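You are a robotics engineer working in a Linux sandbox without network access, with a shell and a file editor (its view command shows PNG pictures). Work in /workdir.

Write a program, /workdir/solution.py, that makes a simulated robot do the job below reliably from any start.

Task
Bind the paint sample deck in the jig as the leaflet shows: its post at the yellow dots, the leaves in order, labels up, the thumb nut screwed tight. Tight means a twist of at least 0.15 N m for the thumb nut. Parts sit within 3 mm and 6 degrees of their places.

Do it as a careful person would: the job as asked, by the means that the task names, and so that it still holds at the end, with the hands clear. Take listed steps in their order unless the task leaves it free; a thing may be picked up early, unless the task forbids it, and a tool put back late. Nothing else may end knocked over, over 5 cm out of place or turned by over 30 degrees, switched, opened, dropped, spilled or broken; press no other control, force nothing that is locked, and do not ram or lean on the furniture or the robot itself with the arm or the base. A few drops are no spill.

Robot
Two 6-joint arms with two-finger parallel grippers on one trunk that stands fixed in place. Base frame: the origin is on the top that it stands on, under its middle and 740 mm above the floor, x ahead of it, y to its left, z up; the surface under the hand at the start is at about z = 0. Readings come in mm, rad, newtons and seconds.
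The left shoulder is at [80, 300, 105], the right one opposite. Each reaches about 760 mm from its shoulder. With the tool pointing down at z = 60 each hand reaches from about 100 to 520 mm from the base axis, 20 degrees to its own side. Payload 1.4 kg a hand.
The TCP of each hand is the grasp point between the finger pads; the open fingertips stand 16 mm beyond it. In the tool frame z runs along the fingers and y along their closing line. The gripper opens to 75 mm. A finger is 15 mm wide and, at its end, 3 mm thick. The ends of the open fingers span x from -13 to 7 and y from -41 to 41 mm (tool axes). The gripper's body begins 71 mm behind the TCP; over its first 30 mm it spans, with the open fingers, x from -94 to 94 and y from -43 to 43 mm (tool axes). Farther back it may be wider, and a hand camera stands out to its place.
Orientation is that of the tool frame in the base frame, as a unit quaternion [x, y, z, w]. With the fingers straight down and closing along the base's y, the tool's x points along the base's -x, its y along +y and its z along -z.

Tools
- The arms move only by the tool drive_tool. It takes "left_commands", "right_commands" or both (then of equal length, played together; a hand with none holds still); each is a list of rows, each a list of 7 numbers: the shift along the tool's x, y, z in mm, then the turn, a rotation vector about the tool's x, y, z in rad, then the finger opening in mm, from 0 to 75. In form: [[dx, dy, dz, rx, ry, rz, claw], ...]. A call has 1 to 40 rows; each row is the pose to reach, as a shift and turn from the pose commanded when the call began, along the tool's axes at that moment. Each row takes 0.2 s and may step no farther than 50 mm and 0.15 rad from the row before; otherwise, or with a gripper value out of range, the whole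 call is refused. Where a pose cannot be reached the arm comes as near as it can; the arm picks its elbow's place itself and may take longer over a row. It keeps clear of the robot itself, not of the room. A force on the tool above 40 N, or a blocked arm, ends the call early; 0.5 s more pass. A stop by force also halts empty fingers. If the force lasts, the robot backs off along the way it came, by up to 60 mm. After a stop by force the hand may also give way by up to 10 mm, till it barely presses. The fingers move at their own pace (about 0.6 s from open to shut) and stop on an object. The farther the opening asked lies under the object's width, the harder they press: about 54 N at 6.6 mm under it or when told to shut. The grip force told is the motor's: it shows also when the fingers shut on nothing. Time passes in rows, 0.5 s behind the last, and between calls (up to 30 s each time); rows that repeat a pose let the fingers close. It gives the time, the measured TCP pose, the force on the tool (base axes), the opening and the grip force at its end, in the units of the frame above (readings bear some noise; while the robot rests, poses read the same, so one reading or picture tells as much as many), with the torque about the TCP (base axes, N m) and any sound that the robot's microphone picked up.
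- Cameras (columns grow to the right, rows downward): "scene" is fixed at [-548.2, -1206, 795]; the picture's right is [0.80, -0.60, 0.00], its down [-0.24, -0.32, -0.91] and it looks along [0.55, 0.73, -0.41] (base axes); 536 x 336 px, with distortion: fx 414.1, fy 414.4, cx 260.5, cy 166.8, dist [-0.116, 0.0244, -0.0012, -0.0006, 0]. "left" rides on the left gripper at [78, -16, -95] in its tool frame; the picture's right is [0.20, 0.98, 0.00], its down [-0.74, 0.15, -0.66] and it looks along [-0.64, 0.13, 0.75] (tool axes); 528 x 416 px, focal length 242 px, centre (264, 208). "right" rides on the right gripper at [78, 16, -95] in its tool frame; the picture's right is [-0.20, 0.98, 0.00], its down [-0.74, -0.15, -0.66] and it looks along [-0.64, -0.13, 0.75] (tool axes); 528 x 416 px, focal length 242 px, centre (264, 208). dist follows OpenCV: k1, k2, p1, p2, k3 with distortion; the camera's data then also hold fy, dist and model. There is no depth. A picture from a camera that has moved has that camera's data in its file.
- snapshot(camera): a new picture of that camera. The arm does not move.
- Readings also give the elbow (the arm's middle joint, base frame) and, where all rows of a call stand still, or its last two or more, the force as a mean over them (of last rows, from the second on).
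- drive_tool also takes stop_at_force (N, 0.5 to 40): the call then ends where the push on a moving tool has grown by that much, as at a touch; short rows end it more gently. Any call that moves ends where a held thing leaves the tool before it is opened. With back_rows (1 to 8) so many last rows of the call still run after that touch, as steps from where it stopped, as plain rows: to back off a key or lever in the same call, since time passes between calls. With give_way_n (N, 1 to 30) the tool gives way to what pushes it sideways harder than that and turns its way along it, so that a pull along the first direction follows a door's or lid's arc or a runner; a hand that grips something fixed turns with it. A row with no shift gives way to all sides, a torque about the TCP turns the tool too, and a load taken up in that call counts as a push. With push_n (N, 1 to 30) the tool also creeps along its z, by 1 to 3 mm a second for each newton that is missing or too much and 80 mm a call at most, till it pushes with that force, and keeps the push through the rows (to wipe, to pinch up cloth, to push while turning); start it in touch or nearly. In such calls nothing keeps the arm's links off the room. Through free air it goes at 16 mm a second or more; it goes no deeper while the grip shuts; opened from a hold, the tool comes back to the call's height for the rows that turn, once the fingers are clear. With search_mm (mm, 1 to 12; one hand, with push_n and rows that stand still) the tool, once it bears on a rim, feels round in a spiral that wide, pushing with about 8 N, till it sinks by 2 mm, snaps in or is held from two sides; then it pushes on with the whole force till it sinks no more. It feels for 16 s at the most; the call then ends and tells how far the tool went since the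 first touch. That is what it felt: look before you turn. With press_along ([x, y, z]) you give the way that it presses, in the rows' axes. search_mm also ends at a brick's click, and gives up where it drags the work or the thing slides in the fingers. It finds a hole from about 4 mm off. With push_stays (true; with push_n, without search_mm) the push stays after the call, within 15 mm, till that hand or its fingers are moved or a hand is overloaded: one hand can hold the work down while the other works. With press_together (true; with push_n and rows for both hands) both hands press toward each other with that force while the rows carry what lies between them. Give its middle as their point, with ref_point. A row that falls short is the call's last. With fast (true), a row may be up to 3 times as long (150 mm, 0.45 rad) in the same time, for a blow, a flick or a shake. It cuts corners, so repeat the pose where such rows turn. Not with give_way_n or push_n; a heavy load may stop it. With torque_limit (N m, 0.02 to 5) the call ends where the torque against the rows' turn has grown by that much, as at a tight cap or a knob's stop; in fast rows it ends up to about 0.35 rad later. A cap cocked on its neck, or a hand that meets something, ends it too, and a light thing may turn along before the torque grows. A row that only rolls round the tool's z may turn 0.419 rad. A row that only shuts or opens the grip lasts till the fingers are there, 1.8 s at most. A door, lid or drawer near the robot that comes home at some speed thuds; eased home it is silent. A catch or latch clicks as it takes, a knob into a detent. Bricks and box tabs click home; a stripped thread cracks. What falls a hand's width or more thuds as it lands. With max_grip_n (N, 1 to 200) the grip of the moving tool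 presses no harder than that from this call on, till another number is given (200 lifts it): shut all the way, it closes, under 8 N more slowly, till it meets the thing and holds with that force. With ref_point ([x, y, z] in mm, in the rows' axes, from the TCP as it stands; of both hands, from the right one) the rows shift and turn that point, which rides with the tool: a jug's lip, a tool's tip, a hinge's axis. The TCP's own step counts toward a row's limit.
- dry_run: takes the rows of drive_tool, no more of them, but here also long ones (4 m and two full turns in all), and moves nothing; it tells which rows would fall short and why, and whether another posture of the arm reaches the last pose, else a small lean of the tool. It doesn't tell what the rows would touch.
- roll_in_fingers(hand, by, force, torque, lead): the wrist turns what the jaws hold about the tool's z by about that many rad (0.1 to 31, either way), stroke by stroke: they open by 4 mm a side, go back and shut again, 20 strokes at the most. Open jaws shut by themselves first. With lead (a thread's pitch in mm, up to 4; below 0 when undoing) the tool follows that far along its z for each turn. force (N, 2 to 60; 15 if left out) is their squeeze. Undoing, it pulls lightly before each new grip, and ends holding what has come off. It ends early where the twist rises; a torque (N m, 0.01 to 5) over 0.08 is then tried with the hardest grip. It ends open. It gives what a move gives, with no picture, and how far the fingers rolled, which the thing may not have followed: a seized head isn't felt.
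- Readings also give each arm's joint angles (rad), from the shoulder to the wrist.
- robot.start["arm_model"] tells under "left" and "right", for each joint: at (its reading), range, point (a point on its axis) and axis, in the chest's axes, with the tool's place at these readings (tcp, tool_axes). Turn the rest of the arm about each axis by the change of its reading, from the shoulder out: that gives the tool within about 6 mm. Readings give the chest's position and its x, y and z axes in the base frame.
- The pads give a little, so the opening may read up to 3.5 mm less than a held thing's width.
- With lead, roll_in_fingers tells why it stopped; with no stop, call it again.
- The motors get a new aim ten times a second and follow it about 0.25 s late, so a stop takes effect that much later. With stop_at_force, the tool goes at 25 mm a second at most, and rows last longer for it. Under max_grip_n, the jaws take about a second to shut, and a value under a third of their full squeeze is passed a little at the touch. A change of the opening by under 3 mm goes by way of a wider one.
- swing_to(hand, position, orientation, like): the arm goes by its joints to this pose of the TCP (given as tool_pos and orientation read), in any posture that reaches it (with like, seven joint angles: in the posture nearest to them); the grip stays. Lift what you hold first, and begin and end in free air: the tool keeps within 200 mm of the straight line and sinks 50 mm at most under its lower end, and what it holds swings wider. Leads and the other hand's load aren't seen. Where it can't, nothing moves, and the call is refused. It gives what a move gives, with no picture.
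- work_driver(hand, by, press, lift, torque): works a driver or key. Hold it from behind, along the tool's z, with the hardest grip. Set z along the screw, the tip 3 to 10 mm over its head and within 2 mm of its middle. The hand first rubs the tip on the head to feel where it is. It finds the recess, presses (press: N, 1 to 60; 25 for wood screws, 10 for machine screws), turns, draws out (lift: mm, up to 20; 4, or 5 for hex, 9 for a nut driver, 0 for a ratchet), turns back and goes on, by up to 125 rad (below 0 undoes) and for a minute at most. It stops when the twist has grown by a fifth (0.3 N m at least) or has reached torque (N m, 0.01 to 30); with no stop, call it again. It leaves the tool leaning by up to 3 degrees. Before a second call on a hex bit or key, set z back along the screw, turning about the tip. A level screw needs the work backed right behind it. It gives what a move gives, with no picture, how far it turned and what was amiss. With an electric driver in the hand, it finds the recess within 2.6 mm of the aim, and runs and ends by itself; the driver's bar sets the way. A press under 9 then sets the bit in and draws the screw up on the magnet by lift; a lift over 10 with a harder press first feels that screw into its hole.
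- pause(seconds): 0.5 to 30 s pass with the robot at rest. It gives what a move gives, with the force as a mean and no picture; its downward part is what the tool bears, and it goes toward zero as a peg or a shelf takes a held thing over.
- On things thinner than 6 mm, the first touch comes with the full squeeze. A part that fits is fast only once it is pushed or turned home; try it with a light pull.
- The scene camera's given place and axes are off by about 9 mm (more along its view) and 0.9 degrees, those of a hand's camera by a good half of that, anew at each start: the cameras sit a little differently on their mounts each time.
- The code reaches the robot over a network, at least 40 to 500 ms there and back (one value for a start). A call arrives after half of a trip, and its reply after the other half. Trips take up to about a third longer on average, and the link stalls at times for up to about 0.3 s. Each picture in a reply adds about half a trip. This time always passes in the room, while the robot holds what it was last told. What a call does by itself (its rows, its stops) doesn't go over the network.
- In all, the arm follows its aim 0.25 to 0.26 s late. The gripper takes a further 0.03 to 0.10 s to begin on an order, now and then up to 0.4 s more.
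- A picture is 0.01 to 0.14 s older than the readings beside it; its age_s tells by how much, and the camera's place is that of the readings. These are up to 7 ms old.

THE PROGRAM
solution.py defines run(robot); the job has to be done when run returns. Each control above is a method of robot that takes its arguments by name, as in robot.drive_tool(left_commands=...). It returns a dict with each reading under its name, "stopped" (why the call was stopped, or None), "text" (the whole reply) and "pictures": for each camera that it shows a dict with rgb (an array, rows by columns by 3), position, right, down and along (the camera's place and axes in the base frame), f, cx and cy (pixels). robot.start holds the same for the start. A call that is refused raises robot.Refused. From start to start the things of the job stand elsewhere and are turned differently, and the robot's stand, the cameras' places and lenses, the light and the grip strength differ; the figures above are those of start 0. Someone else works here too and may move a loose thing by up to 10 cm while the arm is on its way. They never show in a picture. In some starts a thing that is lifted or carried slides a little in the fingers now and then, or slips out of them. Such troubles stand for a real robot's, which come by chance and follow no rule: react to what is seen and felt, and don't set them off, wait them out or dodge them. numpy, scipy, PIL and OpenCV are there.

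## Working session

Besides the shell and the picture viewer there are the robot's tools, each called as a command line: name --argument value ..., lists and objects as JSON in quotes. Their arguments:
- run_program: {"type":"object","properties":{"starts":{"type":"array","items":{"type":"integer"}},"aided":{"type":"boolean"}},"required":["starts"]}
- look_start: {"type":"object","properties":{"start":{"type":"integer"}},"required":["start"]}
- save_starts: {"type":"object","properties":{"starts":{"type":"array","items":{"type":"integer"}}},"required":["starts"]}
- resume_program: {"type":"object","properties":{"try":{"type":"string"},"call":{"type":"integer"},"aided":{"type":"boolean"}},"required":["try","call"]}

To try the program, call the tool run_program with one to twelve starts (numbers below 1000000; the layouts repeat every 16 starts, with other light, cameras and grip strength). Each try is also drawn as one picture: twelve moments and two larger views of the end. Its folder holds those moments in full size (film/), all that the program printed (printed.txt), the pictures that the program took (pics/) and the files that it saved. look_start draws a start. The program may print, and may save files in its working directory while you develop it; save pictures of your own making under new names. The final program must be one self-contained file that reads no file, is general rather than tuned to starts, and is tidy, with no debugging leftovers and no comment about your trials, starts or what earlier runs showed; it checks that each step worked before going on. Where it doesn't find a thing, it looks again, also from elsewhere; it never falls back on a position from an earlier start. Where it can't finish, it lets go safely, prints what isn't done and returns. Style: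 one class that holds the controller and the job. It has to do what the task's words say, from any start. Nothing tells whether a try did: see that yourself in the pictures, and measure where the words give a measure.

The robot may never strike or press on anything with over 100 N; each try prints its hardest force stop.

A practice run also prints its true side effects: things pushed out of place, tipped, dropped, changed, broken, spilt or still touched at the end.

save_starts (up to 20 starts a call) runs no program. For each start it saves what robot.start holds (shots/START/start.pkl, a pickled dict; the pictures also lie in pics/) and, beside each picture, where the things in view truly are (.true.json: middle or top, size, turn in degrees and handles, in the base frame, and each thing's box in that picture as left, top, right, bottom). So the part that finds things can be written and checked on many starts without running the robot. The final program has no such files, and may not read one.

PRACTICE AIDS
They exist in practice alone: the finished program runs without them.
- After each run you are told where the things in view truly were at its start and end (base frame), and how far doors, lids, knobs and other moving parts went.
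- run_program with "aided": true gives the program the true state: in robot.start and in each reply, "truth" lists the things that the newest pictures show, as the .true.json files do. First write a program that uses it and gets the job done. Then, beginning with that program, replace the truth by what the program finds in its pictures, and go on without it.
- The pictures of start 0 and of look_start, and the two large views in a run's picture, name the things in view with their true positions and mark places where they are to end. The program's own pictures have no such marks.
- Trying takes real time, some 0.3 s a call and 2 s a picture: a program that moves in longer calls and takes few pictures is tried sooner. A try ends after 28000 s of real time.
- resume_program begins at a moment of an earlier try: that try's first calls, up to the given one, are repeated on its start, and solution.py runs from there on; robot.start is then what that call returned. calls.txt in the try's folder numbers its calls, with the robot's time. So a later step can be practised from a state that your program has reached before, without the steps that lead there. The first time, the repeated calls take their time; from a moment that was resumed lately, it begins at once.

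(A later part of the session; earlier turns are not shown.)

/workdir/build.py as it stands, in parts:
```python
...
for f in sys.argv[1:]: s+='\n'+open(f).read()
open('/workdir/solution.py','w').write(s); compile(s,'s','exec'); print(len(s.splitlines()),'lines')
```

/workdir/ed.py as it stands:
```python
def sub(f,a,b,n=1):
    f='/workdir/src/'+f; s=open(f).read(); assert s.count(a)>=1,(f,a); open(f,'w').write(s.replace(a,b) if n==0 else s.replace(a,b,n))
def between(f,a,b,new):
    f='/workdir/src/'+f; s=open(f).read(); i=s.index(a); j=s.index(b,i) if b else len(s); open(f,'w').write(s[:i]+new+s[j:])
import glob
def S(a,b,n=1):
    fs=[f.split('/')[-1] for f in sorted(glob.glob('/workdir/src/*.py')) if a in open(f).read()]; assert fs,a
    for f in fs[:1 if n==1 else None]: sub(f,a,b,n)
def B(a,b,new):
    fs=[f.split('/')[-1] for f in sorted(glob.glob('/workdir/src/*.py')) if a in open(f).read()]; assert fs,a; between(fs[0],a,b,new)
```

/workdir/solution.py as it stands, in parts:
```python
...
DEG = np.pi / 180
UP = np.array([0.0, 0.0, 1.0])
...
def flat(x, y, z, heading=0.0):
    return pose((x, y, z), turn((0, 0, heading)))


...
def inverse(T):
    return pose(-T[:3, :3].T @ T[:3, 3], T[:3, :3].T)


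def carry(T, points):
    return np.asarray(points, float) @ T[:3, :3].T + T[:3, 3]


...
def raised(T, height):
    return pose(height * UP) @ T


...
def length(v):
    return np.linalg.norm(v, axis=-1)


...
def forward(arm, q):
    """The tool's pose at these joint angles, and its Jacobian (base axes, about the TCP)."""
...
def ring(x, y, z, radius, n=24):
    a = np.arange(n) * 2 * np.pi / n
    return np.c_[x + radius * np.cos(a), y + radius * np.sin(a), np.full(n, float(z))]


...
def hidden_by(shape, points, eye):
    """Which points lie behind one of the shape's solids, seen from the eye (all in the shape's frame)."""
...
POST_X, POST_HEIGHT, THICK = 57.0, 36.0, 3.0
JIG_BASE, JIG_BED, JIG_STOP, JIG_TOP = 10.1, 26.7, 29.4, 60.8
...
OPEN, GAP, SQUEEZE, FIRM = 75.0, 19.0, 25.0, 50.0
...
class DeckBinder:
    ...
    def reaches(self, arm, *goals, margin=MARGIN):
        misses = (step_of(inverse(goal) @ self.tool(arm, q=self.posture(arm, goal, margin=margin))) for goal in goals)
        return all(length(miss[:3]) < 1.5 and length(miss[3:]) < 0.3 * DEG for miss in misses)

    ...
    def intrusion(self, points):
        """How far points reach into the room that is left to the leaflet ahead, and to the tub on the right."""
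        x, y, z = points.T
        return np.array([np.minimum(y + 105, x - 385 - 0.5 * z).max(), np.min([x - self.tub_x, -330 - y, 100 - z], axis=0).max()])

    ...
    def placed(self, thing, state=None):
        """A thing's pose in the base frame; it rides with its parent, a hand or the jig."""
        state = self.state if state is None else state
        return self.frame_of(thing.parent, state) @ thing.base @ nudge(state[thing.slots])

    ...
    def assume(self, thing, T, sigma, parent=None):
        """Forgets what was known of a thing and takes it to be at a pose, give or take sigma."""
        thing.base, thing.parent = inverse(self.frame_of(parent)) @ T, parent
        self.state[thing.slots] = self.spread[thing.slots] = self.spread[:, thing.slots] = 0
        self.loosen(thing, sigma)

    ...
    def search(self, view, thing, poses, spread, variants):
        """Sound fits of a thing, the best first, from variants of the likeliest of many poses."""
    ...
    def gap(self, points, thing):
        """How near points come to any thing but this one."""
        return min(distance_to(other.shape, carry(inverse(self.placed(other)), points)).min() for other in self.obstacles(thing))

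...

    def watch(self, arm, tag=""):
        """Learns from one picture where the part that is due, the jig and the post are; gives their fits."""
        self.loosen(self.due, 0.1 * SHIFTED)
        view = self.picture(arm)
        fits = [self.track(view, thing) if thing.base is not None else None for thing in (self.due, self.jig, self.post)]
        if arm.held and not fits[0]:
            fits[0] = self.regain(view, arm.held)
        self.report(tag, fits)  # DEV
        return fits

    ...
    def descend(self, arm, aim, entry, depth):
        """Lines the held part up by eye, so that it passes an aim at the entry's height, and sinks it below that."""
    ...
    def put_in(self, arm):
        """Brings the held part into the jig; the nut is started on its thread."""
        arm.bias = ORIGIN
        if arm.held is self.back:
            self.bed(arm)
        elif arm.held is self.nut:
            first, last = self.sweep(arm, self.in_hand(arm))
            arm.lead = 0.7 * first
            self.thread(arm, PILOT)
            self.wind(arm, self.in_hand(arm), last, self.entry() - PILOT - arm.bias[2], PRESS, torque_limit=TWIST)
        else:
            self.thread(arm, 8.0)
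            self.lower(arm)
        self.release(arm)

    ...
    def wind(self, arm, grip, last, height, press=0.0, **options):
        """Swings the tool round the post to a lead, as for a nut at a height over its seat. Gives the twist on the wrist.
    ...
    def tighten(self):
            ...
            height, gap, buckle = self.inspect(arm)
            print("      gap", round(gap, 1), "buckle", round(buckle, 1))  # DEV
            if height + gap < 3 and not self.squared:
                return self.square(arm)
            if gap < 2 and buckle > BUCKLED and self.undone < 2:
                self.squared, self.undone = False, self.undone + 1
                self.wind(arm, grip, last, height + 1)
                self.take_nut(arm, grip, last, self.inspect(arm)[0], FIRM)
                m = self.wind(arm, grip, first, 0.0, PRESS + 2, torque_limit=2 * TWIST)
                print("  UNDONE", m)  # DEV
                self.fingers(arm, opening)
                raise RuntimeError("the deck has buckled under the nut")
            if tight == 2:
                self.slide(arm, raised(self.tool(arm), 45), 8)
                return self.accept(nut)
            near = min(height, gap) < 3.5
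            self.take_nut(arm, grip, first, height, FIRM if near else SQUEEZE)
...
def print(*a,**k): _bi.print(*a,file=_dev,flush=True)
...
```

```bash
cd /workdir && for d in runs/052_*; do echo $d; grep -E "Trouble|STOP|UNDONE|REGAIN|RESEAT|stage|Not done|bound|MISS" $d/dev.txt | cut -c1-110 | uniq -c; grep -E "twist" $d/dev.txt | tail -4;  grep -E "buckle " $d/dev.txt | tail -1; done
```

```text
runs/052_start418
      3   RESEAT
      1   #451 STOP drive_tool stopped in row 16 (left hand): the torque grew by the amount asked; the commanded pose 
      1 The deck is bound and the thumb nut is tight.
      width 23.5 twist -0.08 idle [0.05]
      width 23.5 twist -0.11 idle []
      width 24.5 twist 0.42 idle [0.05]
      width 24.1 twist 0.46 idle [0.05]
      gap 0.7 buckle 2.5
runs/052_start420
      2 Trouble: the back cover won't go in.
      1   MISS [-0.18  0.03  0.13]
      1   RESEAT
      1   MISS [ 0.35  0.27 -0.36]
      1   MISS [ 0.45  0.35 -0.46]
      1   MISS [ 0.51  0.4  -0.53]
      1   MISS [ 0.4   0.31 -0.41]
      1   stage [259.74 -40.75  13.22] -127.55474475016663
      1 Trouble: the washer won't go over the post.
      1   MISS [ 0.56  0.44 -0.58]
      1   #659 STOP drive_tool stopped in row 11 (left hand): the torque grew by the amount asked; the commanded pose 
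      1 The deck is bound and the thumb nut is tight.
      width 23.1 twist -0.09 idle []
      width 23.1 twist 0.02 idle [0.04]
      width 23.9 twist 0.33 idle [0.07]
      width 23.3 twist 0.43 idle [0.07]
      gap 0.8 buckle 2.0
runs/052_start421
      1   MISS [ 0.12 -0.02 -0.1 ]
      1   #434 STOP drive_tool stopped in row 14 (left hand): the torque grew by the amount asked; the commanded pose 
      1   #443 STOP drive_tool stopped in row 4 (left hand): the torque grew by the amount asked; the commanded pose i
      1 The deck is bound and the thumb nut is tight.
      width 24.4 twist -0.09 idle []
      width 23.9 twist 0.2 idle [0.03]
      width 24.8 twist 0.43 idle [0.03]
      width 24.6 twist 0.51 idle [0.03]
      gap 1.2 buckle 1.1
runs/052_start422
      1   stage [209.36 -56.15  14.32] -59.81564268623111
      1   #464 STOP drive_tool stopped in row 15 (left hand): the torque grew by the amount asked; the commanded pose 
      1 The deck is bound and the thumb nut is tight.
      width 24.7 twist -0.07 idle []
      width 24.7 twist 0.01 idle [0.04]
      width 23.4 twist 0.39 idle [0.05]
      width 23.4 twist 0.42 idle [0.05]
      gap 0.1 buckle 0.7
runs/052_start426
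      1   REGAINED [-7.  8.  9.  7. 15. -5.]
      1   REGAINED [-4.  4. 14.  2. 15. -4.]
      1   REGAINED [-6.  2. 15.  4. 15. -2.]
      1   #60 STOP drive_tool stopped in row 15 (right hand): the held thing left the tool; the commanded pose is now 
      1 Trouble: the back cover slipped out of the fingers.
      1   RESEAT
      1   stage [261.96 -41.38  16.77] 152.45910767647706
      1   #529 STOP drive_tool stopped in row 14 (left hand): the torque grew by the amount asked; the commanded pose 
      1 The deck is bound and the thumb nut is tight.
      width 23.2 twist -0.09 idle []
      width 23.6 twist 0.04 idle [0.06]
      width 24.4 twist 0.33 idle [0.09]
      width 24.8 twist 0.43 idle [0.09]
      gap 1.1 buckle 2.4
runs/052_start427
      1   stage [207.14 -23.77  14.21] -17.901016706303675
      1   stage [232.09 -40.32  10.64] -16.661245494995526
      1   RESEAT
      1   #463 STOP drive_tool stopped in row 17 (left hand): the torque grew by the amount asked; the commanded pose 
      1 The deck is bound and the thumb nut is tight.
      width 24.0 twist -0.04 idle [0.09]
      width 23.6 twist -0.03 idle [0.]
      width 23.6 twist 0.36 idle [0.]
      width 23.2 twist 0.41 idle [0.]
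      gap 0.2 buckle 1.2
runs/052_start428
      1   #417 STOP drive_tool stopped in row 9 (left hand): the torque grew by the amount asked; the commanded pose i
      1 The deck is bound and the thumb nut is tight.
      width 23.5 twist -0.06 idle [0.04]
      width 23.5 twist -0.07 idle []
      width 24.8 twist 0.45 idle [0.05]
      width 24.8 twist 0.51 idle [0.05]
      gap 1.0 buckle 2.0
runs/052_start429
      2 Trouble: the back cover won't go in.
      1   MISS [-0.41 -0.06  0.31]
      1   MISS [-0.5  -0.07  0.37]
      1   MISS [-0.53 -0.08  0.39]
      1   MISS [-2.04 -1.46  2.5 ]
      1   MISS [-0.96 -0.62  1.33]
      1   #562 STOP drive_tool stopped in row 9 (left hand): the torque grew by the amount asked; the commanded pose i
      1 The deck is bound and the thumb nut is tight.
      width 23.2 twist 0.01 idle [0.07]
      width 23.2 twist -0.04 idle []
      width 24.8 twist 0.52 idle [0.06]
      width 24.5 twist 0.53 idle [0.06]
      gap 0.9 buckle 1.2
runs/052_start430
      1   stage [191.28 -24.73  12.34] -60.26292856476515
      1   #430 STOP drive_tool stopped in row 5 (left hand): the torque grew by the amount asked; the commanded pose i
      1 The deck is bound and the thumb nut is tight.
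      width 24.4 twist -0.08 idle []
      width 24.6 twist 0.04 idle [0.02]
      width 24.1 twist 0.26 idle [0.07]
      width 24.4 twist 0.37 idle [0.07]
      gap 0.3 buckle 0.9
```

```bash
cd /workdir && for s in 052_start420 052_start429 051_start407 051_start415; do echo == $s; awk '/^purple leaf call/{exit} {print}' runs/$s/dev.txt | grep -v "miss \|   at " | cut -c1-120; done
```

```text
== 052_start420
back cover call 0 t 0 cpu 1
  plan right 29 35 [ 189.4  -323.81    4.49] 0 [56.  2. 21.] 19.0
    15 lifted 216/92/51 307/81/33 - [-200.4 -436.2    2.7] [ -0.4   0.1 -91.6]
  grip [ 0.  -0.3 -1.3 -0.1 -0.2  0.3] 5.0 in hand [ 0.8 -0.6  0.9 -0.3 -0.4  0.1] 0.93
    17 aside 217/86/74 389/83/98 - [  1.4 -36.1  52. ] [-0.3  0.  -0.2]
    19 over 217/86/77 410/87/98 - [-1.1 -1.1 39.6] [-0.5  0.2 -0.3]
    21 low 195/76/65 331/77/96 - [-0.3 -0.5  7.6] [-0.4 -0.1 -0.1]
    30 aim 195/71/71 343/78/96 - [-0.4 -0.5  4. ] [-0.6  0.1  0. ]
    36 aim 195/73/70 343/80/95 - [ 0.2 -0.2  4.2] [-0.4 -0.3  0.7]
    38 sunk 182/89/62 348/81/96 - [-0.6 -1.6 -1.2] [-0.5  1.1  0.1]
  PUSH [1.5 3.8]
    40 sunk 182/88/59 347/80/94 - [-0.6 -1.6 -1. ] [0.  1.1 0. ]
  PUSH [1.7 4. ]
    42 sunk 183/87/61 346/79/95 - [-0.6 -1.7 -0.5] [ 0.1  1.  -0.1]
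  PUSH [2.2 4.2]
    44 sunk 182/89/64 345/80/94 - [-0.8 -1.7 -1.5] [-0.1  1.1 -0.1]
  PUSH [1.2 3.5]
    46 sunk 182/88/64 345/80/96 - [-0.8 -1.7 -1.3] [-0.1  1.1 -0.1]
  PUSH [1.4 3.8]
Trouble: the back cover won't go in.
    49 aside 216/84/75 418/85/92 - [ 1.2 -2.6 50.4] [-0.1 -0.4  0. ]
    51 over 216/85/80 413/88/98 - [-0.4 -2.4 40.2] [-0.1 -0.3 -0.2]
    55 low 194/72/60 344/80/89 - [-1.9 -2.   4.3] [-0.4  0.2 -0.1]
    64 aim 197/73/68 339/77/91 - [ 0.2 -0.2  4.9] [ 0.2 -0.6  0.4]
    66 sunk 189/83/64 347/78/94 - [-0.5 -1.2  1.9] [-0.1 -0.2  0.2]
  PUSH [4.6 4.4]
    68 sunk 183/87/59 348/79/88 - [-1.  -1.7 -0.1] [-0.2  0.7 -0.1]
  PUSH [2.6 4.1]
    70 sunk 183/85/66 346/78/91 - [-1.1 -1.8 -1. ] [-0.3  1.  -0.1]
  PUSH [1.7 3.9]
    72 sunk 183/86/63 345/79/90 - [-1.1 -1.8 -0.8] [-0.3  1.  -0.1]
  PUSH [1.9 4.1]
    74 sunk 183/87/66 345/80/93 - [-1.  -1.9 -1. ] [-0.3  1.1 -0.1]
  PUSH [1.7 4. ]
Trouble: the back cover won't go in.
    77 aside 216/75/75 415/84/97 - [ 0.9 -2.7 53.1] [-0.1  0.  -0.4]
    79 over 216/80/77 413/89/93 - [-0.9 -0.7 40.9] [-0.4  0.3 -0.1]
    82 low 195/80/62 332/85/92 - [-0.4 -0.5  8.3] [-0.2 -0.2  0. ]
    91 aim 194/74/68 338/78/89 - [-0.3 -0.9  4.7] [-0.1 -0.2  0. ]
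    100 aim 195/74/63 342/80/87 - [ 0.7 -0.9  4.6] [-0.2 -0.1  0.3]
    109 aim 197/75/66 334/78/92 - [1.7 0.2 6.2] [ 0.5 -0.3  0.5]
    111 sunk 197/71/68 336/79/89 - [ 1.  -0.3  4.5] [ 0.4 -0.1  0.4]
  PUSH [7.2 7.1]
    113 sunk 197/80/62 348/78/89 - [ 1.4 -1.1  2.8] [ 0.3 -0.7  0. ]
  PUSH [5.5 4.3]
    115 sunk 183/90/63 355/80/89 - [ 0.  -0.9 -0.5] [ 0.3 -0.7 -0.1]
    118 done 223/82/94 322/86/54 - [ 0.3 -1.4  1.6] [-0.6 -0.4 -0.3]
== 052_start429
back cover call 0 t 0 cpu 1
  plan right -30 15 [ 453.86 -216.41   22.97] 1 [58.  1. 20.] 19.0
    18 lifted 139/89/91 - - [  64.3 -320.6   18.8] [ -1.3  -0.2 -90.5]
  grip [ 0.4 -0.1  0.3  0.   0.  -0.2] 5.0 in hand [-0.8 -0.7  2.  -0.2  0.5 -0.3] 0.89
    20 aside 139/88/100 179/80/100 - [-21.3   6.3  47.2] [ 1.3  3.3 14.4]
    22 over 139/92/98 135/76/100 - [-2.4  0.7 40.1] [-0.4 -0.1  0.5]
    25 low 139/92/98 155/83/99 - [-0.2 -0.4  5.8] [-0.6  0.  -0.1]
    29 aim 140/97/96 159/89/99 - [0.5 0.3 3.7] [-0.6 -0.1  0. ]
    31 sunk 139/96/97 169/86/100 - [ 0.2 -0.4  2.4] [-1.  -0.1  0.2]
  PUSH [5.1 4.9]
    33 sunk 139/94/98 164/88/100 - [ 0.1 -0.4  2.5] [ 0.2 -1.4 -0.1]
  PUSH [5.2 2.6]
    35 sunk 139/95/97 165/87/100 - [-0.2 -0.3  2.5] [ 0.  -1.3 -0.1]
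  PUSH [5.2 2.8]
    37 sunk 139/93/98 176/86/99 - [-0.2 -0.4  2.2] [ 0.  -1.4 -0.1]
  PUSH [4.9 2.3]
    39 sunk 140/94/98 176/86/100 - [-0.1 -0.3  2.2] [ 0.  -1.4 -0.1]
  PUSH [4.9 2.2]
Trouble: the back cover won't go in.
    42 aside 139/94/99 188/87/100 - [-23.1   8.5  50.9] [ 2.7  3.9 14.1]
    44 over 139/92/100 134/82/100 - [-4.2  0.  40. ] [-0.5  0.6  0.5]
    47 low 139/94/96 158/86/100 - [-0.3 -0.7  6.4] [-0.5  0.2  0.1]
    56 aim 139/90/97 211/92/100 - [-1.5 -0.5  0.6] [0. 0. 0.]
    65 aim 139/92/98 206/81/100 - [-0.8 -0.7  0. ] [ 0.2 -0.4  0.3]
    74 aim 139/96/99 156/85/100 - [-0.3  0.   5.1] [ 0.6 -0.7  0.1]
    76 sunk 139/97/98 163/88/100 - [-0.2 -0.   3. ] [ 0.3 -0.6  0.2]
  PUSH [5.7 4.6]
    78 sunk 139/94/97 165/90/99 - [-0.1 -0.   2.4] [ 0.4 -1.   0.2]
  PUSH [5.1 3.2]
    80 sunk 139/96/98 163/90/100 - [-0.3 -0.2  3. ] [ 0.2 -1.   0.2]
  PUSH [5.7 3.9]
    82 sunk 139/94/96 164/90/100 - [-0.2 -0.3  2.8] [ 0.2 -1.   0.1]
  PUSH [5.5 3.6]
    84 sunk 138/94/99 163/86/100 - [-0.2 -0.3  2.5] [ 0.4 -1.2  0.1]
  PUSH [5.2 2.9]
Trouble: the back cover won't go in.
    87 aside 139/94/98 198/84/100 - [-23.8  10.2  51.7] [ 2.8  4.  14.5]
    89 over 139/94/96 133/82/100 - [-1.   1.1 41.2] [0.  0.  0.5]
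    93 low 139/97/98 155/86/100 - [ 0.1 -1.5  6.2] [-0.5  0.5 -0.3]
    102 aim 138/94/97 160/86/100 - [-0.4 -0.1  3.1] [-0.1  0.5 -0.1]
    104 sunk 132/77/97 211/91/97 - [-0.6 -0.9 -1. ] [-0.5  0.7  0. ]
  PUSH [1.7 3.2]
    106 sunk 132/78/97 198/86/100 - [-0.6 -1.1 -0.5] [-0.3  0.1 -0.1]
  PUSH [2.2 2.6]
    108 sunk 138/75/96 197/85/100 - [-0.6 -1.1 -0.2] [-0.4  0.4 -0.1]
  PUSH [2.5 3.3]
    110 sunk 132/78/97 197/89/99 - [-0.6 -1.1 -0.5] [-0.6  0.2 -0.3]
    113 done 163/82/92 248/91/68 - [ 0.3 -0.2  1. ] [-0.8 -0.1 -0.1]
== 051_start407
back cover call 0 t 0 cpu 1
  dry (row 11: the arm would meet the robot's body; short by 15.0 mm and 0.0 rad; no clear postu
  dry (row 11: the arm would meet the robot's body; short by 16.0 mm and 0.0 rad; no clear postu
  dry (row 12: the arm would meet the robot's body; short by 14.0 mm and 0.0 rad; no clear postu
  dry (row 10: the arm would meet the robot's body; short by 13.0 mm and 0.0 rad; no clear postu
  dry (row 12: the arm would meet the robot's body; short by 15.0 mm and 0.0 rad; no clear postu
  dry (row 10: the arm would meet the robot's body; short by 12.0 mm and 0.0 rad; no clear postu
  dry (row 12: the arm would meet the robot's body; short by 15.0 mm and 0.0 rad; no clear postu
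  dry (row 10: the arm would meet the robot's body; short by 11.0 mm and 0.0 rad; no clear postu
  dry (row 11: the arm would meet the robot's body; short by 12.0 mm and 0.0 rad; no clear postu
  plan right 19 15 [ 116.32 -106.7     3.61] 1 [56.  1. 20.] 19.0
    31 lifted 207/86/67 262/90/96 - [-235.2 -215.     4. ] [  -1.2    0.3 -101.6]
  grip [ 1.   0.2  0.   0.1  0.1 -0.1] 5.0 in hand [ 1.7 -0.2  2.5  0.  -0.4 -0.7] 0.86
    33 aside 207/84/93 462/80/96 - [-0.8 36.9 48.9] [ 1.4 -1.6 -0.2]
    35 over 207/85/95 335/82/99 - [-0.8 -0.3 38.6] [-0.4  0.1 -0.1]
    37 low 189/91/93 341/86/97 - [-0.4 -0.3  9. ] [-0.2 -0.1 -0.1]
    41 aim 186/86/92 345/83/98 - [-0.2  0.4  4.1] [-0.3  0.   0.6]
    43 sunk 180/87/88 360/86/93 - [-0.8 -0.9 -1.1] [-0.8  1.2  0.2]
  PUSH [1.6 4.1]
    45 sunk 179/87/89 356/86/96 - [-0.7 -1.3 -0.4] [-0.1  1.1  0.1]
  PUSH [2.3 4.5]
    47 sunk 180/88/89 355/88/98 - [-0.6 -1.6 -0. ] [0.1 1.  0.1]
  PUSH [2.7 4.8]
    49 sunk 180/88/89 355/87/98 - [-0.6 -1.5 -0.5] [0.1 1.1 0.1]
  PUSH [2.2 4.5]
    51 sunk 180/89/90 354/87/97 - [-0.5 -1.8 -0. ] [0.  1.1 0.1]
  PUSH [2.7 4.9]
Trouble: the back cover won't go in.
    54 aside 206/81/83 471/78/99 - [ 0.6 35.5 50.5] [ 0.4 -0.6  0.3]
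    56 over 206/81/85 336/80/99 - [-1.8  1.7 40.3] [-0.5 -0.1  0.4]
    59 low 186/77/84 339/88/97 - [-1.2 -1.3  8.5] [-0.1 -0.1  0.2]
    68 aim 185/88/91 343/84/97 - [-0.2 -0.6  4.4] [-0.1 -0.1  0.1]
    77 aim 185/91/93 341/88/97 - [ 0.3 -0.2  4.7] [-0.1 -0.3  0.3]
    86 aim 187/89/92 346/86/98 - [0.6 0.  4.9] [ 0.  -0.4  0.4]
    88 sunk 183/87/91 355/88/100 - [ 0.3 -1.1 -0. ] [-0.2 -0.3  0.2]
  PUSH [2.7 2.1]
    90 sunk 180/86/92 355/89/99 - [ 0.2 -0.9 -0.8] [ 0.2 -0.4  0. ]
    93 done 229/88/90 428/86/75 - [-0.9  1.2 -1.4] [0.4 0.4 0.6]
== 051_start415
back cover call 0 t 0 cpu 1
  dry (row 7: the arm would meet the robot's body; short by 4.0 mm and 0.087 rad; no clear postu
  dry (row 6: the arm would meet the robot's body; short by 9.0 mm and 0.0 rad; no clear posture
  plan right 42 10 [ 107.93 -145.76    8.05] 9 [17.  0. -5.] 19.0
    27 lifted 158/80/74 - - [-272.  -233.6    2.9] [   7.4   -7.8 -138.5]
  grip [-0.  -0.3 -4.7 -0.2  0.4 -0.2] 45.0 in hand [-2.3  0.3 -3.6  0.8  3.2 -0.1] 0.8
  stage [243.3  -59.75  18.07] -179.95482185963834
  #28 STOP drive_tool stopped in row 4 (right hand): the held thing left the tool; the commanded pose is now the measure
Trouble: the back cover slipped out of the fingers.
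  dry (row 8: the arm would meet the robot's body; short by 9.0 mm and 0.244 rad; no clear postu
  dry (row 8: the arm would meet the robot's body; short by 9.0 mm and 0.244 rad; no clear postu
  dry (row 7: the arm would meet the robot's body; short by 9.0 mm and 0.244 rad; no clear postu
  plan right 44 0 [ 123.73 -150.04    9.64] 3 [18.  0. -5.] 19.0
    44 lifted 158/81/86 - - [-255.  -239.     5.7] [   4.8   -0.5 -136. ]
  grip [ 1.1  0.3 -0.3  0.   0.  -0.1] 45.3 in hand [0.4 0.1 0.3 0.3 0.6 0. ] 0.81
  stage [243.2  -59.84  13.74] 179.95738824462364
  dry (row 5: the arm would meet the other arm; short by 55.0 mm and 0.14 rad; no clear posture 
  plan left 40 10 [261.08 -59.94   7.78] 0 [56. -1. 20.] 19.0
    62 lifted 206/70/70 247/74/100 - [-129.5 -112.3    2.1] [  -0.5    0.7 -179.6]
  grip [ 0.6  1.  -0.  -0.6 -0.2  0.2] 5.0 in hand [ 0.2 -0.   0.1 -0.6 -0.6 -0.1] 0.71
    65 aside 207/66/93 456/75/99 - [ -0.7 -61.7  51.7] [-0.5 -1.   0.2]
    67 over 207/68/92 363/77/99 - [ 0.7 -0.3 41.5] [ 0.1 -0.6  0. ]
    70 low 189/78/92 367/82/99 - [0.3 1.  8.1] [ 0.4 -0.4  0.1]
    74 aim 189/73/91 382/82/99 - [0.8 0.  4.1] [ 0.5 -0.2 -0.5]
    77 aim 190/74/91 373/81/98 - [ 0.1 -0.5  3.5] [ 0.4 -0.1 -0.4]
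    79 sunk 185/67/90 404/79/99 - [-0.7  0.2 -0.5] [ 0.9  0.9 -0.2]
  PUSH [2.2 4.1]
    81 sunk 187/66/88 402/81/99 - [-1.1  0.1 -1.1] [ 0.3  1.  -0.2]
  PUSH [1.6 3.8]
    83 sunk 181/66/90 396/79/99 - [-1.6  0.8 -0.8] [-0.4  1.  -0.2]
  PUSH [1.9 4. ]
    85 sunk 181/67/87 397/80/99 - [-1.5  0.9 -0.9] [-0.4  1.1 -0.1]
  PUSH [1.8 4.1]
    87 sunk 181/64/88 398/79/99 - [-1.4  1.  -0.7] [-0.4  1.   0. ]
  PUSH [2.  4.1]
Trouble: the back cover won't go in.
    90 aside 205/66/93 462/78/99 - [ -0.7 -60.5  50.5] [-0.6 -0.2 -0.4]
    92 over 205/68/93 364/79/99 - [-2.3 -2.2 40.5] [ 0.3 -0.1 -0.3]
    95 low 187/70/91 366/77/99 - [0.6 1.2 8.4] [ 0.2 -0.1  0. ]
    104 aim 189/72/92 365/78/99 - [ 1.4 -0.3  5. ] [ 0.1 -0.1 -0.1]
    112 aim 190/75/92 367/78/99 - [ 0.6 -1.   4.8] [-0.1  0.  -0.3]
    114 sunk 187/68/90 411/81/99 - [ 0.1  0.4 -1.6] [ 0.7  0.5 -0.4]
    117 done 226/77/90 437/86/77 - [0.2 0.2 0.7] [ 0.3 -0.1 -0.5]
```

```bash
cd /workdir && awk '/^washer call/{p=1} /^thumb nut call/{exit} p{print}' runs/052_start420/dev.txt | grep -v "   at " | cut -c1-120; grep -n -B7 -A1 "MISS" runs/052_start429/dev.txt | grep -v "miss " | cut -c1-120 | head -70;  grep -B12 -A8 "RESEAT" runs/052_start418/dev.txt | grep -v "miss " | cut -c1-120
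```

```text
washer call 382 t 448 cpu 36
  plan right 45 15 [ 245.59 -176.62   23.19] 2 [-0.  1. -4.] 19.0
    392 lifted 39/76/83 209/84/81 - [-139.9 -230.1   -6.5] [ 0.2 -0.1]
  grip [-1.2 -0.3 -0.2 -0.1 -0.4  0.2] 20.8 in hand [ 0.3 -0.3  1.5  0.1 -0.6 -0. ] 0.77
    394 aside 39/79/87 121/88/98 32/93/100 [  0.5 -38.2  24.8] [ 1.  -0.3]
    396 over 39/76/98 107/85/87 33/100/100 [ 1.9 -1.3 13. ] [ 0.8 -0.1]
    400 aim 40/70/77 111/85/86 18/83/100 [0.7 0.5 6.2] [0.1 0.7]
        miss [0.2 0. ]
    402 sunk 39/71/64 110/85/85 - [ 0.9  1.3 -0. ] [-0.6  0.8]
  MISS [ 0.35  0.27 -0.36]
    404 up 40/77/88 107/86/86 33/100/100 [ 1.5  2.6 10.5] [0.6 0.5]
    413 aim 39/74/69 110/86/87 14/78/100 [0.7 1.6 3.5] [0.4 0.6]
        miss [0.2 0.9]
    422 aim 39/74/71 109/85/85 12/83/100 [0.9 1.  2.1] [0.4 0.4]
        miss [0.3 0.3]
    424 sunk 39/76/67 107/85/86 - [1.8 1.9 0.2] [0.6 0.3]
  MISS [ 0.45  0.35 -0.46]
    426 up 40/70/94 97/87/85 33/96/100 [ 3.5  4.4 14.3] [ 2.6 -0.4]
    430 aim 40/80/75 113/87/87 12/83/100 [-1.7  0.3  4.5] [1.2 0.6]
        miss [-0.3  0.3]
    432 sunk 39/71/63 112/82/87 - [-1.9  1.   0.3] [0.7 0.8]
  MISS [ 0.51  0.4  -0.53]
    434 up 39/76/99 107/83/88 33/93/100 [-0.8  3.3 12.9] [2.3 0.5]
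    443 aim 40/75/84 112/86/93 18/83/100 [-0.5 -0.6  7.6] [1.  0.3]
        miss [-0.6  0.5]
    452 aim 39/76/72 111/83/92 11/72/100 [-0.5 -2.   4.2] [0.9 0.1]
        miss [-0.5 -0.7]
    454 aim 40/77/83 110/83/91 17/82/100 [ 0.6 -0.8  6.6] [1.3 0. ]
        miss [0.5 0.3]
    456 sunk 39/76/71 108/84/87 - [ 0.7 -0.4 -0.3] [0.7 0.2]
  MISS [ 0.4   0.31 -0.41]
    458 up 40/67/99 101/86/85 33/96/100 [ 2.8  2.1 11.9] [ 2.6 -0.4]
  stage [259.74 -40.75  13.22] -127.55474475016663
Trouble: the washer won't go over the post.
  plan right 56 15 [262.13 -37.1    7.89] 0 [-0.  1. -4.] 19.0
    472 lifted 40/72/73 144/83/95 - [-124.5  -87.6  -23.8] [-1.7  0.6]
  grip [-0.9  0.4 -1.8 -0.1  0.  -0.1] 19.9 in hand [ 0.7 -0.8 -0.8  0.1 -1.  -0.2] 0.72
    474 aside 40/77/92 118/90/98 32/93/100 [  1.2 -34.7  21.8] [ 0.2 -0.4]
    476 over 40/75/95 108/86/94 33/100/100 [ 2.5 -1.5  9.9] [ 0.1 -0.1]
    485 aim 40/80/71 113/86/92 - [-0.1  0.6  2.9] [-0.8  0. ]
        miss [-0.4  0.2]
    487 sunk 41/78/69 112/83/88 - [1.2 1.9 0.2] [-1.6  0. ]
  MISS [ 0.56  0.44 -0.58]
    489 up 41/82/88 112/86/87 33/87/100 [1.5 2.3 8.3] [-0.9 -0.1]
    491 aim 41/78/86 113/84/91 20/95/100 [0.8 0.7 6.7] [-1.2  0. ]
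        miss [ 0.3 -0. ]
    493 sunk 40/70/44 112/83/86 - [-0.2 -1.  -8.7] [-3.2  0.7]
    497 done 65/76/79 100/86/91 23/82/100 [-0.1  0.6  1.1] [-0.2  0.2]
118-    282 lifted 102/99/88 110/83/95 - [-19.1 177.4  -2.4] [-0.2  0.1 -0.4]
119-  grip [ 0.6  0.5 -0.7 -0.5 -0.1 -0.1] 45.0 in hand [ 0.6  0.1 -0.5 -0.4 -0.1  0.1] 0.99
120-    284 aside 103/96/71 56/82/93 52/76/100 [-3.2 60.7 22.3] [-0.5 -0.2  1. ]
121-    286 over 103/98/83 51/96/100 - [1.  0.8 9.4] [ 0.1  0.1 -0.9]
122-    291 aim 103/98/86 48/93/100 - [ 0.6 -0.1  6. ] [ 0.2  0.4 -0.4]
124-    293 sunk 103/99/86 47/91/100 - [ 0.3  0.  -0.7] [ 0.8  0.3 -0.5]
125:  MISS [-0.41 -0.06  0.31]
126-    295 up 103/97/85 49/95/100 - [ 1.3 -0.8 12. ] [-0.3 -1.2 -0.5]
127-    304 aim 103/97/88 47/91/100 - [ 1.1 -0.7  4.5] [ 0.4 -0.3 -0.2]
129-    306 sunk 103/99/87 48/89/100 - [ 0.6 -0.5 -0.8] [ 0.9 -0.2 -0.2]
130:  MISS [-0.5  -0.07  0.37]
131-    308 up 104/95/87 49/93/100 - [ 1.2 -1.1 10.6] [-0.2 -1.5 -0.3]
132-    311 aim 103/99/87 50/92/100 - [0.8 0.2 5.4] [ 0.5 -1.  -0.1]
134-    313 sunk 102/94/89 50/90/100 - [ 0.6  0.  -0.8] [ 1.3 -1.   0. ]
135:  MISS [-0.53 -0.08  0.39]
136-    315 up 102/93/86 51/94/100 - [ 1.4 -0.4 10.6] [ 0.3 -2.3  0. ]
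--
153-    365 lifted 40/80/95 - - [-142.1 -229.9   -7.9] [-0.3  0.2]
154-  grip [ 0.7  0.  -1.1 -0.2 -0.1 -0.3] 20.1 in hand [ 2.  -0.1  1.   0.2 -0.6 -0.2] 0.8
155-    367 aside 40/82/79 122/90/96 32/87/100 [ -1.  -36.3  22.4] [ 0.2 -0.2]
156-    369 over 40/82/69 112/86/88 16/93/100 [-0.7 -1.8  8. ] [-0.8 -0.3]
157-    373 aim 40/85/76 110/87/84 14/78/100 [0.3 0.3 4.7] [-0.9 -0.2]
159-    375 sunk 10/60/57 111/85/83 - [ -2.8  -4.8 -12.2] [-2.4 -0.7]
160:  MISS [-2.04 -1.46  2.5 ]
161-    377 up - 112/88/84 - [-2.1 -3.8 -3.3] [-1.2 -0.3]
162-    384 aim - 95/85/97 - [ 2.4  2.5 -0.5] [0.6 0.7]
164-    386 sunk 40/75/62 99/85/96 - [ 3.7  6.4 -0.6] [0.8 1.1]
165:  MISS [-0.96 -0.62  1.33]
166-    388 up 40/90/90 95/88/97 31/100/100 [4.3 6.4 7.8] [1.4 0.7]
    106 done 140/97/89 180/86/54 - [-1.3 -2.   0.4] [-0.1 -0.1 -1.1]
green leaf call 106 t 167 cpu 16
  plan left -4 10 [321.01 176.67  21.15] 1 [19.  0. -5.] 19.0
    118 lifted 115/84/89 131/81/95 - [-10.9 122.9   7.4] [-0.2  0.1 -4.3]
  grip [ 0.6 -0.1 -1.   0.1  0.1  0. ] 44.9 in hand [-0.2  0.  -0.4 -0.2 -0.1 -0. ] 0.84
    120 aside 115/95/91 94/89/95 63/73/100 [ -0.3 -59.5  23. ] [0.2 0.1 0. ]
    122 over 115/99/90 70/92/100 - [-1.5  0.1  8.3] [ 0.7  0.1 -0.3]
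    131 aim 115/100/91 63/96/100 - [ 0.7 -0.8  4.6] [0.3 0.  0. ]
    133 sunk 115/93/85 74/90/99 - [-0.2 -0.2 -7. ] [ 1.4  1.3 -0.1]
    137 done 136/80/85 165/87/54 56/78/100 [-1.1 -0.4  3. ] [-1.6 -1.6 -0.4]
  plan left -1 0 [330.3   49.43  43.02] 2 [18.  0. -5.] 19.0
  RESEAT
    150 done 146/93/92 180/89/43 57/75/100 [ 1.  -0.3  0.6] [-0.2 -0.1 -0.3]
yellow leaf call 150 t 226 cpu 18
  plan right -90 10 [ 520.9  -214.4    22.69] 0 [19.  0. -5.] 19.0
    161 lifted 105/100/74 - - [ 137.4 -319.2    5.6] [ -0.3  -0.5 -89.4]
  grip [ 0.3 -0.5  0.3  0.3 -0.2 -0.1] 44.9 in hand [-0.5 -0.1 -0.5  0.3 -0.3  0. ] 1.0
    164 aside 105/99/91 85/76/89 - [ -0.8 -62.5  19.8] [-0.2  0.  -0.6]
    166 over 105/100/85 56/98/96 - [ 0.1 -0.8  8.4] [-0.3  0.   0.2]
    170 aim 105/100/85 53/100/87 - [0.5 1.1 6.1] [-0.5  0.5 -0.1]
--
    205 done 137/94/94 150/90/57 50/92/100 [0.4 0.6 0.5] [-0.2  0.3  0.1]
red leaf call 205 t 310 cpu 22
  plan left -4 10 [324.71 244.73  22.29] 1 [19.  0. -5.] 19.0
    217 lifted 116/83/84 108/85/96 - [ -5.7 190.5  -1.3] [ 0.1  0.1 -4.5]
  grip [-0.   0.2 -0.7 -0.1  0.3  0.2] 44.9 in hand [ 0.4  0.1 -0.9 -0.   0.6  0.1] 0.84
    219 aside 116/95/76 63/68/79 - [-1.3 60.  22.9] [ 0.1 -0.1 -0.5]
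    221 over 116/95/90 69/86/99 - [-2.5  2.6 10.7] [-0.2  0.4 -0.5]
    225 aim 116/95/90 66/98/97 - [ 1.1 -0.3  6. ] [-0.1  0.8 -0.2]
    227 sunk 116/91/85 71/84/100 - [-0.5  1.3 -7.9] [ 1.1  2.5 -0.2]
    231 done 141/76/56 153/85/55 46/95/100 [ 3.9 -0.6  1. ] [ 0.3 -0.6 -0.5]
  plan left 0 15 [335.01  50.2   50.98] 1 [19.  0. -2.] 19.0
  RESEAT
    244 done 132/90/86 150/88/54 46/86/100 [-0.7 -0.5  0.2] [ 0.  -0.3 -0.3]
front cover call 244 t 363 cpu 26
  plan right -90 10 [ 317.67 -214.51   22.25] 1 [19.  0. -5.] 19.0
    255 lifted 104/89/69 - - [ -74.2 -321.7   -4.3] [ -0.8  -0.2 -90. ]
  grip [-0.5 -0.1 -0.6  0.3 -0.2 -0. ] 44.9 in hand [-1.3 -0.2  0.1  0.3 -0.   0.3] 0.89
    258 aside 103/90/82 80/77/94 46/100/100 [  0.7 -63.   21.3] [-0.4 -0.2 -0.4]
    260 over 103/94/58 55/98/99 - [ 0.3  0.1 10.5] [-0.2  0.   0.2]
    265 aim 103/96/59 52/94/91 - [0.5 0.6 3.1] [-0.7  0.4  0. ]
    267 sunk 103/85/52 52/100/96 - [-0.5 -0.8 -9.2] [-2.1  1.5 -0.1]
    271 done 125/81/53 137/94/52 27/92/100 [ 3.1 -0.1  2. ] [ 3.2 -0.5  0. ]
  dry (row 3: the arm would meet the other arm; short by 76.0 mm and 0.07 rad; no clear posture 
  plan left 0 10 [333.4   49.25  55.22] 3 [19.  0. -2.] 19.0
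  RESEAT
    286 done 134/97/92 148/89/50 31/87/100 [ 0.  -0.2  0.3] [ 0.3  0.1 -0.2]
washer call 286 t 427 cpu 30
  plan right 56 15 [ 247.16 -179.78   22.85] 1 [ 1. -1. -4.] 19.0
    297 lifted 44/84/75 234/78/72 - [-143.6 -232.3   -6.4] [1.7 0.5]
  grip [-0.1  0.3 -0.4  0.1  0.6  0.2] 21.1 in hand [-0.1  0.2 -0.8  1.8  0.1 -0.3] 0.84
    300 aside 45/77/69 103/82/96 30/96/100 [  0.5 -35.5  22. ] [-0.2 -0.1]
    302 over 45/73/76 91/87/96 18/83/100 [0.1 0.2 8.4] [-0.1 -0.1]
    304 aim 45/71/66 92/84/96 14/71/100 [0.4 0.5 5.8] [-0.3  0.5]
```

```bash
cd /workdir && cat > e55.py <<'EOF'
from ed import *
S("""        self.stack, self.due, self.tub_x, self.squared, self.undone = [], self.back, 222.0, False, 0
        self.random, self.readings = np.random.default_rng(0), None
""","""        self.stack, self.due, self.squared, self.undone = [], self.back, False, 0
        self.tub_x, self.bed_aim = 222.0, -0.3
        self.troubles = RuntimeError, np.linalg.LinAlgError, robot.Refused
        self.random, self.readings = np.random.default_rng(0), None
""")
S("self.descend(arm, (-0.3, 0), entry, 1.0)","self.descend(arm, (self.bed_aim, 0), entry, 1.0)")
S("""        raise RuntimeError("the back cover won't go in")""","""        self.bed_aim = np.clip(self.bed_aim + 0.6 * np.sign(off[1, 2] - off[0, 2]), -1.5, 1.2)  # away from the end that stayed up
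        raise RuntimeError("the back cover won't go in")""")
S("except (RuntimeError, self.robot.Refused) as trouble","except self.troubles as trouble")
S("contextlib.suppress(RuntimeError, self.robot.Refused)","contextlib.suppress(*self.troubles)",0)
S("    # ------------------------------------------------------------ what is known of things","\n    # ------------------------------------------------------------ what is known of things")
EOF
python3 e55.py && cat > final.py <<'EOF'
import glob,re
s=''.join(open(f).read() for f in sorted(glob.glob('/workdir/src/*.py')))
s=''.join(l for l in s.splitlines(True) if '# DEV' not in l)
def R(a,b):
    global s; assert a in s,a; s=s.replace(a,b)
R('def watch(self, arm, tag="")','def watch(self, arm)')
s=re.sub(r'self\.watch\(arm, "\w+"\)','self.watch(arm)',s)
R('        fit = self.watch(arm)[0]\n','        self.watch(arm)\n')
R('m = self.wind(','self.wind(')
open('/workdir/solution.py','w').write(s.rstrip()+'\n'); compile(s,'s','exec'); print(len(s.splitlines()),'lines')
EOF
python3 final.py && (python3 -m pyflakes solution.py; python3 -m pycodestyle --max-line-length=150 solution.py) 2>&1 | head -20; grep -n "print(\|DEV\|open(" solution.py; awk '{ if (length($0)>135) print NR": "length($0) }' solution.py; grep -n "^# -----" -B3 solution.py | head -50
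```

```text
1541 lines
python3.13: No module named pyflakes
python3.13: No module named pycodestyle
1518:                print(f"Trouble: {trouble}.")
1529:            print("The deck is bound and the thumb nut is tight.")
1531:            print("Not done:", ", ".join(part.name for part in self.parts if part not in self.stack))
220: 137
532: 147
651: 136
827: 140
1078: 136
1093: 147
1156: 139
1239: 142
18-ORIGIN = np.zeros(3)
19-
20-
21:# ---------------------------------------------------------------- poses
--
96-    return v / np.maximum(length(v)[..., None], 1e-9)
97-
98-
99:# ---------------------------------------------------------------- arm kinematics
--
133-            break
134-    return q
135-
136:# ---------------------------------------------------------------- edge models
--
238-    return make_shape(solids, [("dot", ring(82.3, side * 30.2, JIG_BASE + 0.1, 8.2, 16)) for side in (1, -1)])
239-
240-
241:# ---------------------------------------------------------------- pictures (poses in the camera's frame)
--
349-    return SimpleNamespace(pose=T, curvature=curvature, slope=slope + curvature @ step, index=index, good=good, quality=good.mean())
350-
351-
352:# ---------------------------------------------------------------- colours
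--
445-          ("front cover", FRONT_COVER, FRONT_PROBES), ("washer", WASHER, WASHER_PROBES), ("thumb nut", NUT, NUT_PROBES)]
446-
447-
448:# ---------------------------------------------------------------- the controller and the job
```

```bash
cd /workdir && cat > lint.py <<'EOF'
import ast,re,collections
s=open('solution.py').read(); t=ast.parse(s); L=s.splitlines()
names=collections.Counter(re.findall(r'[A-Za-z_]\w*',s))
for n in ast.walk(t):
    if isinstance(n,ast.FunctionDef):
        if names[n.name]<2 and n.name not in('run','__init__'): print('unused def',n.name)
        st={x.id for x in ast.walk(n) if isinstance(x,ast.Name) and isinstance(x.ctx,ast.Store)}|{a.arg for a in n.args.args}
        ld={x.id for x in ast.walk(n) if isinstance(x,ast.Name) and isinstance(x.ctx,ast.Load)}
        for v in st-ld-{'_','self'}: print('unused',n.name,v)
        first=min([n.lineno]+[d.lineno for d in n.decorator_list])
        if L[first-2].strip() and not L[first-2].strip().startswith(('#','class','def','"""')) and not L[first-2].strip().endswith('"""'): print('no blank before',n.name,first)
for n in t.body:
    if isinstance(n,ast.Assign):
        for x in ast.walk(n):
            if isinstance(x,ast.Name) and isinstance(x.ctx,ast.Store) and names[x.id]<2: print('unused const',x.id)
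for n in ast.walk(t):
    if isinstance(n,ast.Call) and getattr(n.func,'id','')=='SimpleNamespace':
        for k in n.keywords:
            if k.arg and not re.search(r'\.'+k.arg+r'\b',s): print('unused field',k.arg)
for i,l in enumerate(L):
    if len(l)>135: print(i+1,l)
EOF
python3 lint.py
```

```text
no blank before level 198
unused field index
unused field good
220 SHAFT = [np.r_[ring(0, 0, -POST_HEIGHT, 2.5), ring(0, 0, -14, 2.5)], np.r_[ring(0, 0, -14, 3), ring(0, 0, -1.3, 3), ring(0, 0, -0.3, 2)]]
532                                base=None, parent=None, last=None, sought=set(), rounds=0, tries=0, slots=self.make_slots(np.zeros(6), np.zeros(6)))
651         n = int(max(length(J[:3] @ (last - first)) / 38, length(J[3:] @ (last - first)) / 0.125, np.abs(last - first).max() / 0.14)) + 1
827             probes = [(colour, weight, points[~hidden_by(thing.shape, points, inverse(start)[:3, 3])]) for colour, weight, points in probes]
1078                 cost += max(0, self.intrusion(carry(tool, np.linspace(arm.mount[:3, 3], TIP, 12)))[1]) / 4  # the tub may block the view
1093         if wide[:, 2].min() < -6 or self.intrusion(wide)[1] > 6 * (1 - room) or self.gap(wide, thing) < room or self.gap(shut, thing) < room - 1.5:
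1156             if (np.abs(points[:, :2] - (265, -10)) < (140, 112)).all() and self.gap(np.r_[points + 3 * UP, carry(tool, hand)], thing) > 8 \
1239         self.assume(self.post, self.placed(self.jig) @ flat(POST_X + x, y, JIG_BED + THICK + POST_HEIGHT), (0.6, 0.6, 0.2, 0, 0, 0), self.jig)
```

```bash
cd /workdir && cat > e56.py <<'EOF'
from ed import *
S("SHAFT = [np.r_[ring(0, 0, -POST_HEIGHT, 2.5), ring(0, 0, -14, 2.5)], np.r_","SHAFT = [np.r_[ring(0, 0, -POST_HEIGHT, 2.5), ring(0, 0, -14, 2.5)],\n         np.r_")
S("rounds=0, tries=0, slots=self.make_slots","rounds=0, tries=0,\n                               slots=self.make_slots")
S("""        J = forward(arm, (first + last) / 2)[1]
        n = int(max(length(J[:3] @ (last - first)) / 38, length(J[3:] @ (last - first)) / 0.125, np.abs(last - first).max() / 0.14)) + 1
""","""        step = forward(arm, (first + last) / 2)[1] @ (last - first)
        n = int(max(length(step[:3]) / 38, length(step[3:]) / 0.125, np.abs(last - first).max() / 0.14)) + 1
""")
S("""            probes = [(colour, weight, points[~hidden_by(thing.shape, points, inverse(start)[:3, 3])]) for colour, weight, points in probes]
""","""            eye = inverse(start)[:3, 3]
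            probes = [(colour, weight, points[~hidden_by(thing.shape, points, eye)]) for colour, weight, points in probes]
""")
S("""                cost += max(0, self.intrusion(carry(tool, np.linspace(arm.mount[:3, 3], TIP, 12)))[1]) / 4  # the tub may block the view
""","""                sight = carry(tool, np.linspace(arm.mount[:3, 3], TIP, 12))  # the tub's wall may hide the part
                cost += max(0, self.intrusion(sight)[1]) / 4
""")
S("""        if wide[:, 2].min() < -6 or self.intrusion(wide)[1] > 6 * (1 - room) or self.gap(wide, thing) < room or self.gap(shut, thing) < room - 1.5:
            return False
        return self.reaches(arm, tool, raised(tool, 25), margin=margin)""","""        if wide[:, 2].min() < -6 or self.intrusion(wide)[1] > 6 * (1 - room):
            return False
        if self.gap(wide, thing) < room or self.gap(shut, thing) < room - 1.5:
            return False
        return self.reaches(arm, tool, raised(tool, 25), margin=margin)""")
S("""            if (np.abs(points[:, :2] - (265, -10)) < (140, 112)).all() and self.gap(np.r_[points + 3 * UP, carry(tool, hand)], thing) > 8 \\
                    and self.reaches(arm, tool, raised(tool, 20), margin=3 * DEG):
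""","""            between_boards = (np.abs(points[:, :2] - (265, -10)) < (140, 112)).all()
            if between_boards and self.gap(np.r_[points + 3 * UP, carry(tool, hand)], thing) > 8 and self.reaches(
                    arm, tool, raised(tool, 20), margin=3 * DEG):
""")
S("""        self.assume(self.post, self.placed(self.jig) @ flat(POST_X + x, y, JIG_BED + THICK + POST_HEIGHT), (0.6, 0.6, 0.2, 0, 0, 0), self.jig)
""","""        place = self.placed(self.jig) @ flat(POST_X + x, y, JIG_BED + THICK + POST_HEIGHT)
        self.assume(self.post, place, (0.6, 0.6, 0.2, 0, 0, 0), self.jig)
""")
S("    return q\n","    return q\n\n")
S("if may be one from which","if possible one from which")
S("and which points were confirmed.","and the share of the points that were confirmed.")
S("""OPEN, GAP, SQUEEZE, FIRM = 75.0, 19.0, 25.0, 50.0
PILOT, PRESS, TWIST, BUCKLED, STEPS = 3.0, 6.0, 0.3, 3.3, 30
TIP, PAD = np.array([1.6, 0.0, 16.0]), np.array([1.6, 0.0, 11.0])
MARGIN, LEAST_BEND = 2 * DEG, 25 * DEG
FRICTION = np.array([0.24, 0.6, 0.5, 0.32, 0.32, 0.31]) * DEG
BAND = np.array([-FRICTION, FRICTION])
SCATTER = np.array([0.08, 0.15, 0.15, 0.15, 0.1, 0.1]) * DEG
PLAY_WIDTH = 0.15 * DEG
SHIFTED = np.array([2.0, 2.0, 2.0, DEG, DEG, 1.5 * DEG])
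""","""OPEN, GAP = 75.0, 19.0  # the full opening, and how much wider than a part the fingers come down
SQUEEZE, FIRM = 25.0, 50.0  # grip forces (N)
PILOT, PRESS = 3.0, 6.0  # how far the nut slides onto the post, and how much lower it's commanded while it turns
TWIST = 0.3  # N m, twice what counts as tight
BUCKLED = 3.3  # how far the deck may rise and lean under the nut
STEPS = 30  # steps allowed for each part
TIP, PAD = np.array([1.6, 0.0, 16.0]), np.array([1.6, 0.0, 11.0])
MARGIN, LEAST_BEND = 2 * DEG, 25 * DEG

# For each joint: how far it trails its command, and how much a small step varies.
FRICTION = np.array([0.24, 0.6, 0.5, 0.32, 0.32, 0.31]) * DEG
BAND = np.array([-FRICTION, FRICTION])
SCATTER = np.array([0.08, 0.15, 0.15, 0.15, 0.1, 0.1]) * DEG
PLAY_WIDTH = 0.15 * DEG

# Uncertainties of a pose: of a part that was touched, of one just spotted, their share for the jig, and the least of a fit.
SHIFTED = np.array([2.0, 2.0, 2.0, DEG, DEG, 1.5 * DEG])
""")
S("np.full(3, 0.45 * DEG)]\n\n\n# Places","np.full(3, 0.45 * DEG)]\n\n# Places")
EOF
python3 e56.py && grep -n "    return q$" -A3 src/*.py; sed -i 's/^open(.\/workdir\/solution.py.,.w.).write/R("index=index, good=good, ","")\n&/' final.py && python3 final.py && python3 lint.py; grep -n "def fit_thing" -B3 solution.py; grep -n "^# ---.*edge models" -B4 solution.py; grep -c "\.index\b" solution.py
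```

```text
src/10_geom.py:134:    return q
src/10_geom.py-135-
--
src/50_arm.py:136:        return q
src/50_arm.py-137-
src/50_arm.py-138-    def reaches(self, arm, *goals, margin=MARGIN):
src/50_arm.py-139-        misses = (step_of(inverse(goal) @ self.tool(arm, q=self.posture(arm, goal, margin=margin))) for goal in goals)
1557 lines
no blank before level 199
823-                break
824-        return bool(best) and best.quality > 0.6 and self.learn(predict, arm.slots[30:], best, FLOOR)
825-
826:    def fit_thing(self, view, thing, start, spread, coarse, reach=5):
133-            break
134-    return q
135-
136-
137:# ---------------------------------------------------------------- edge models
0
```

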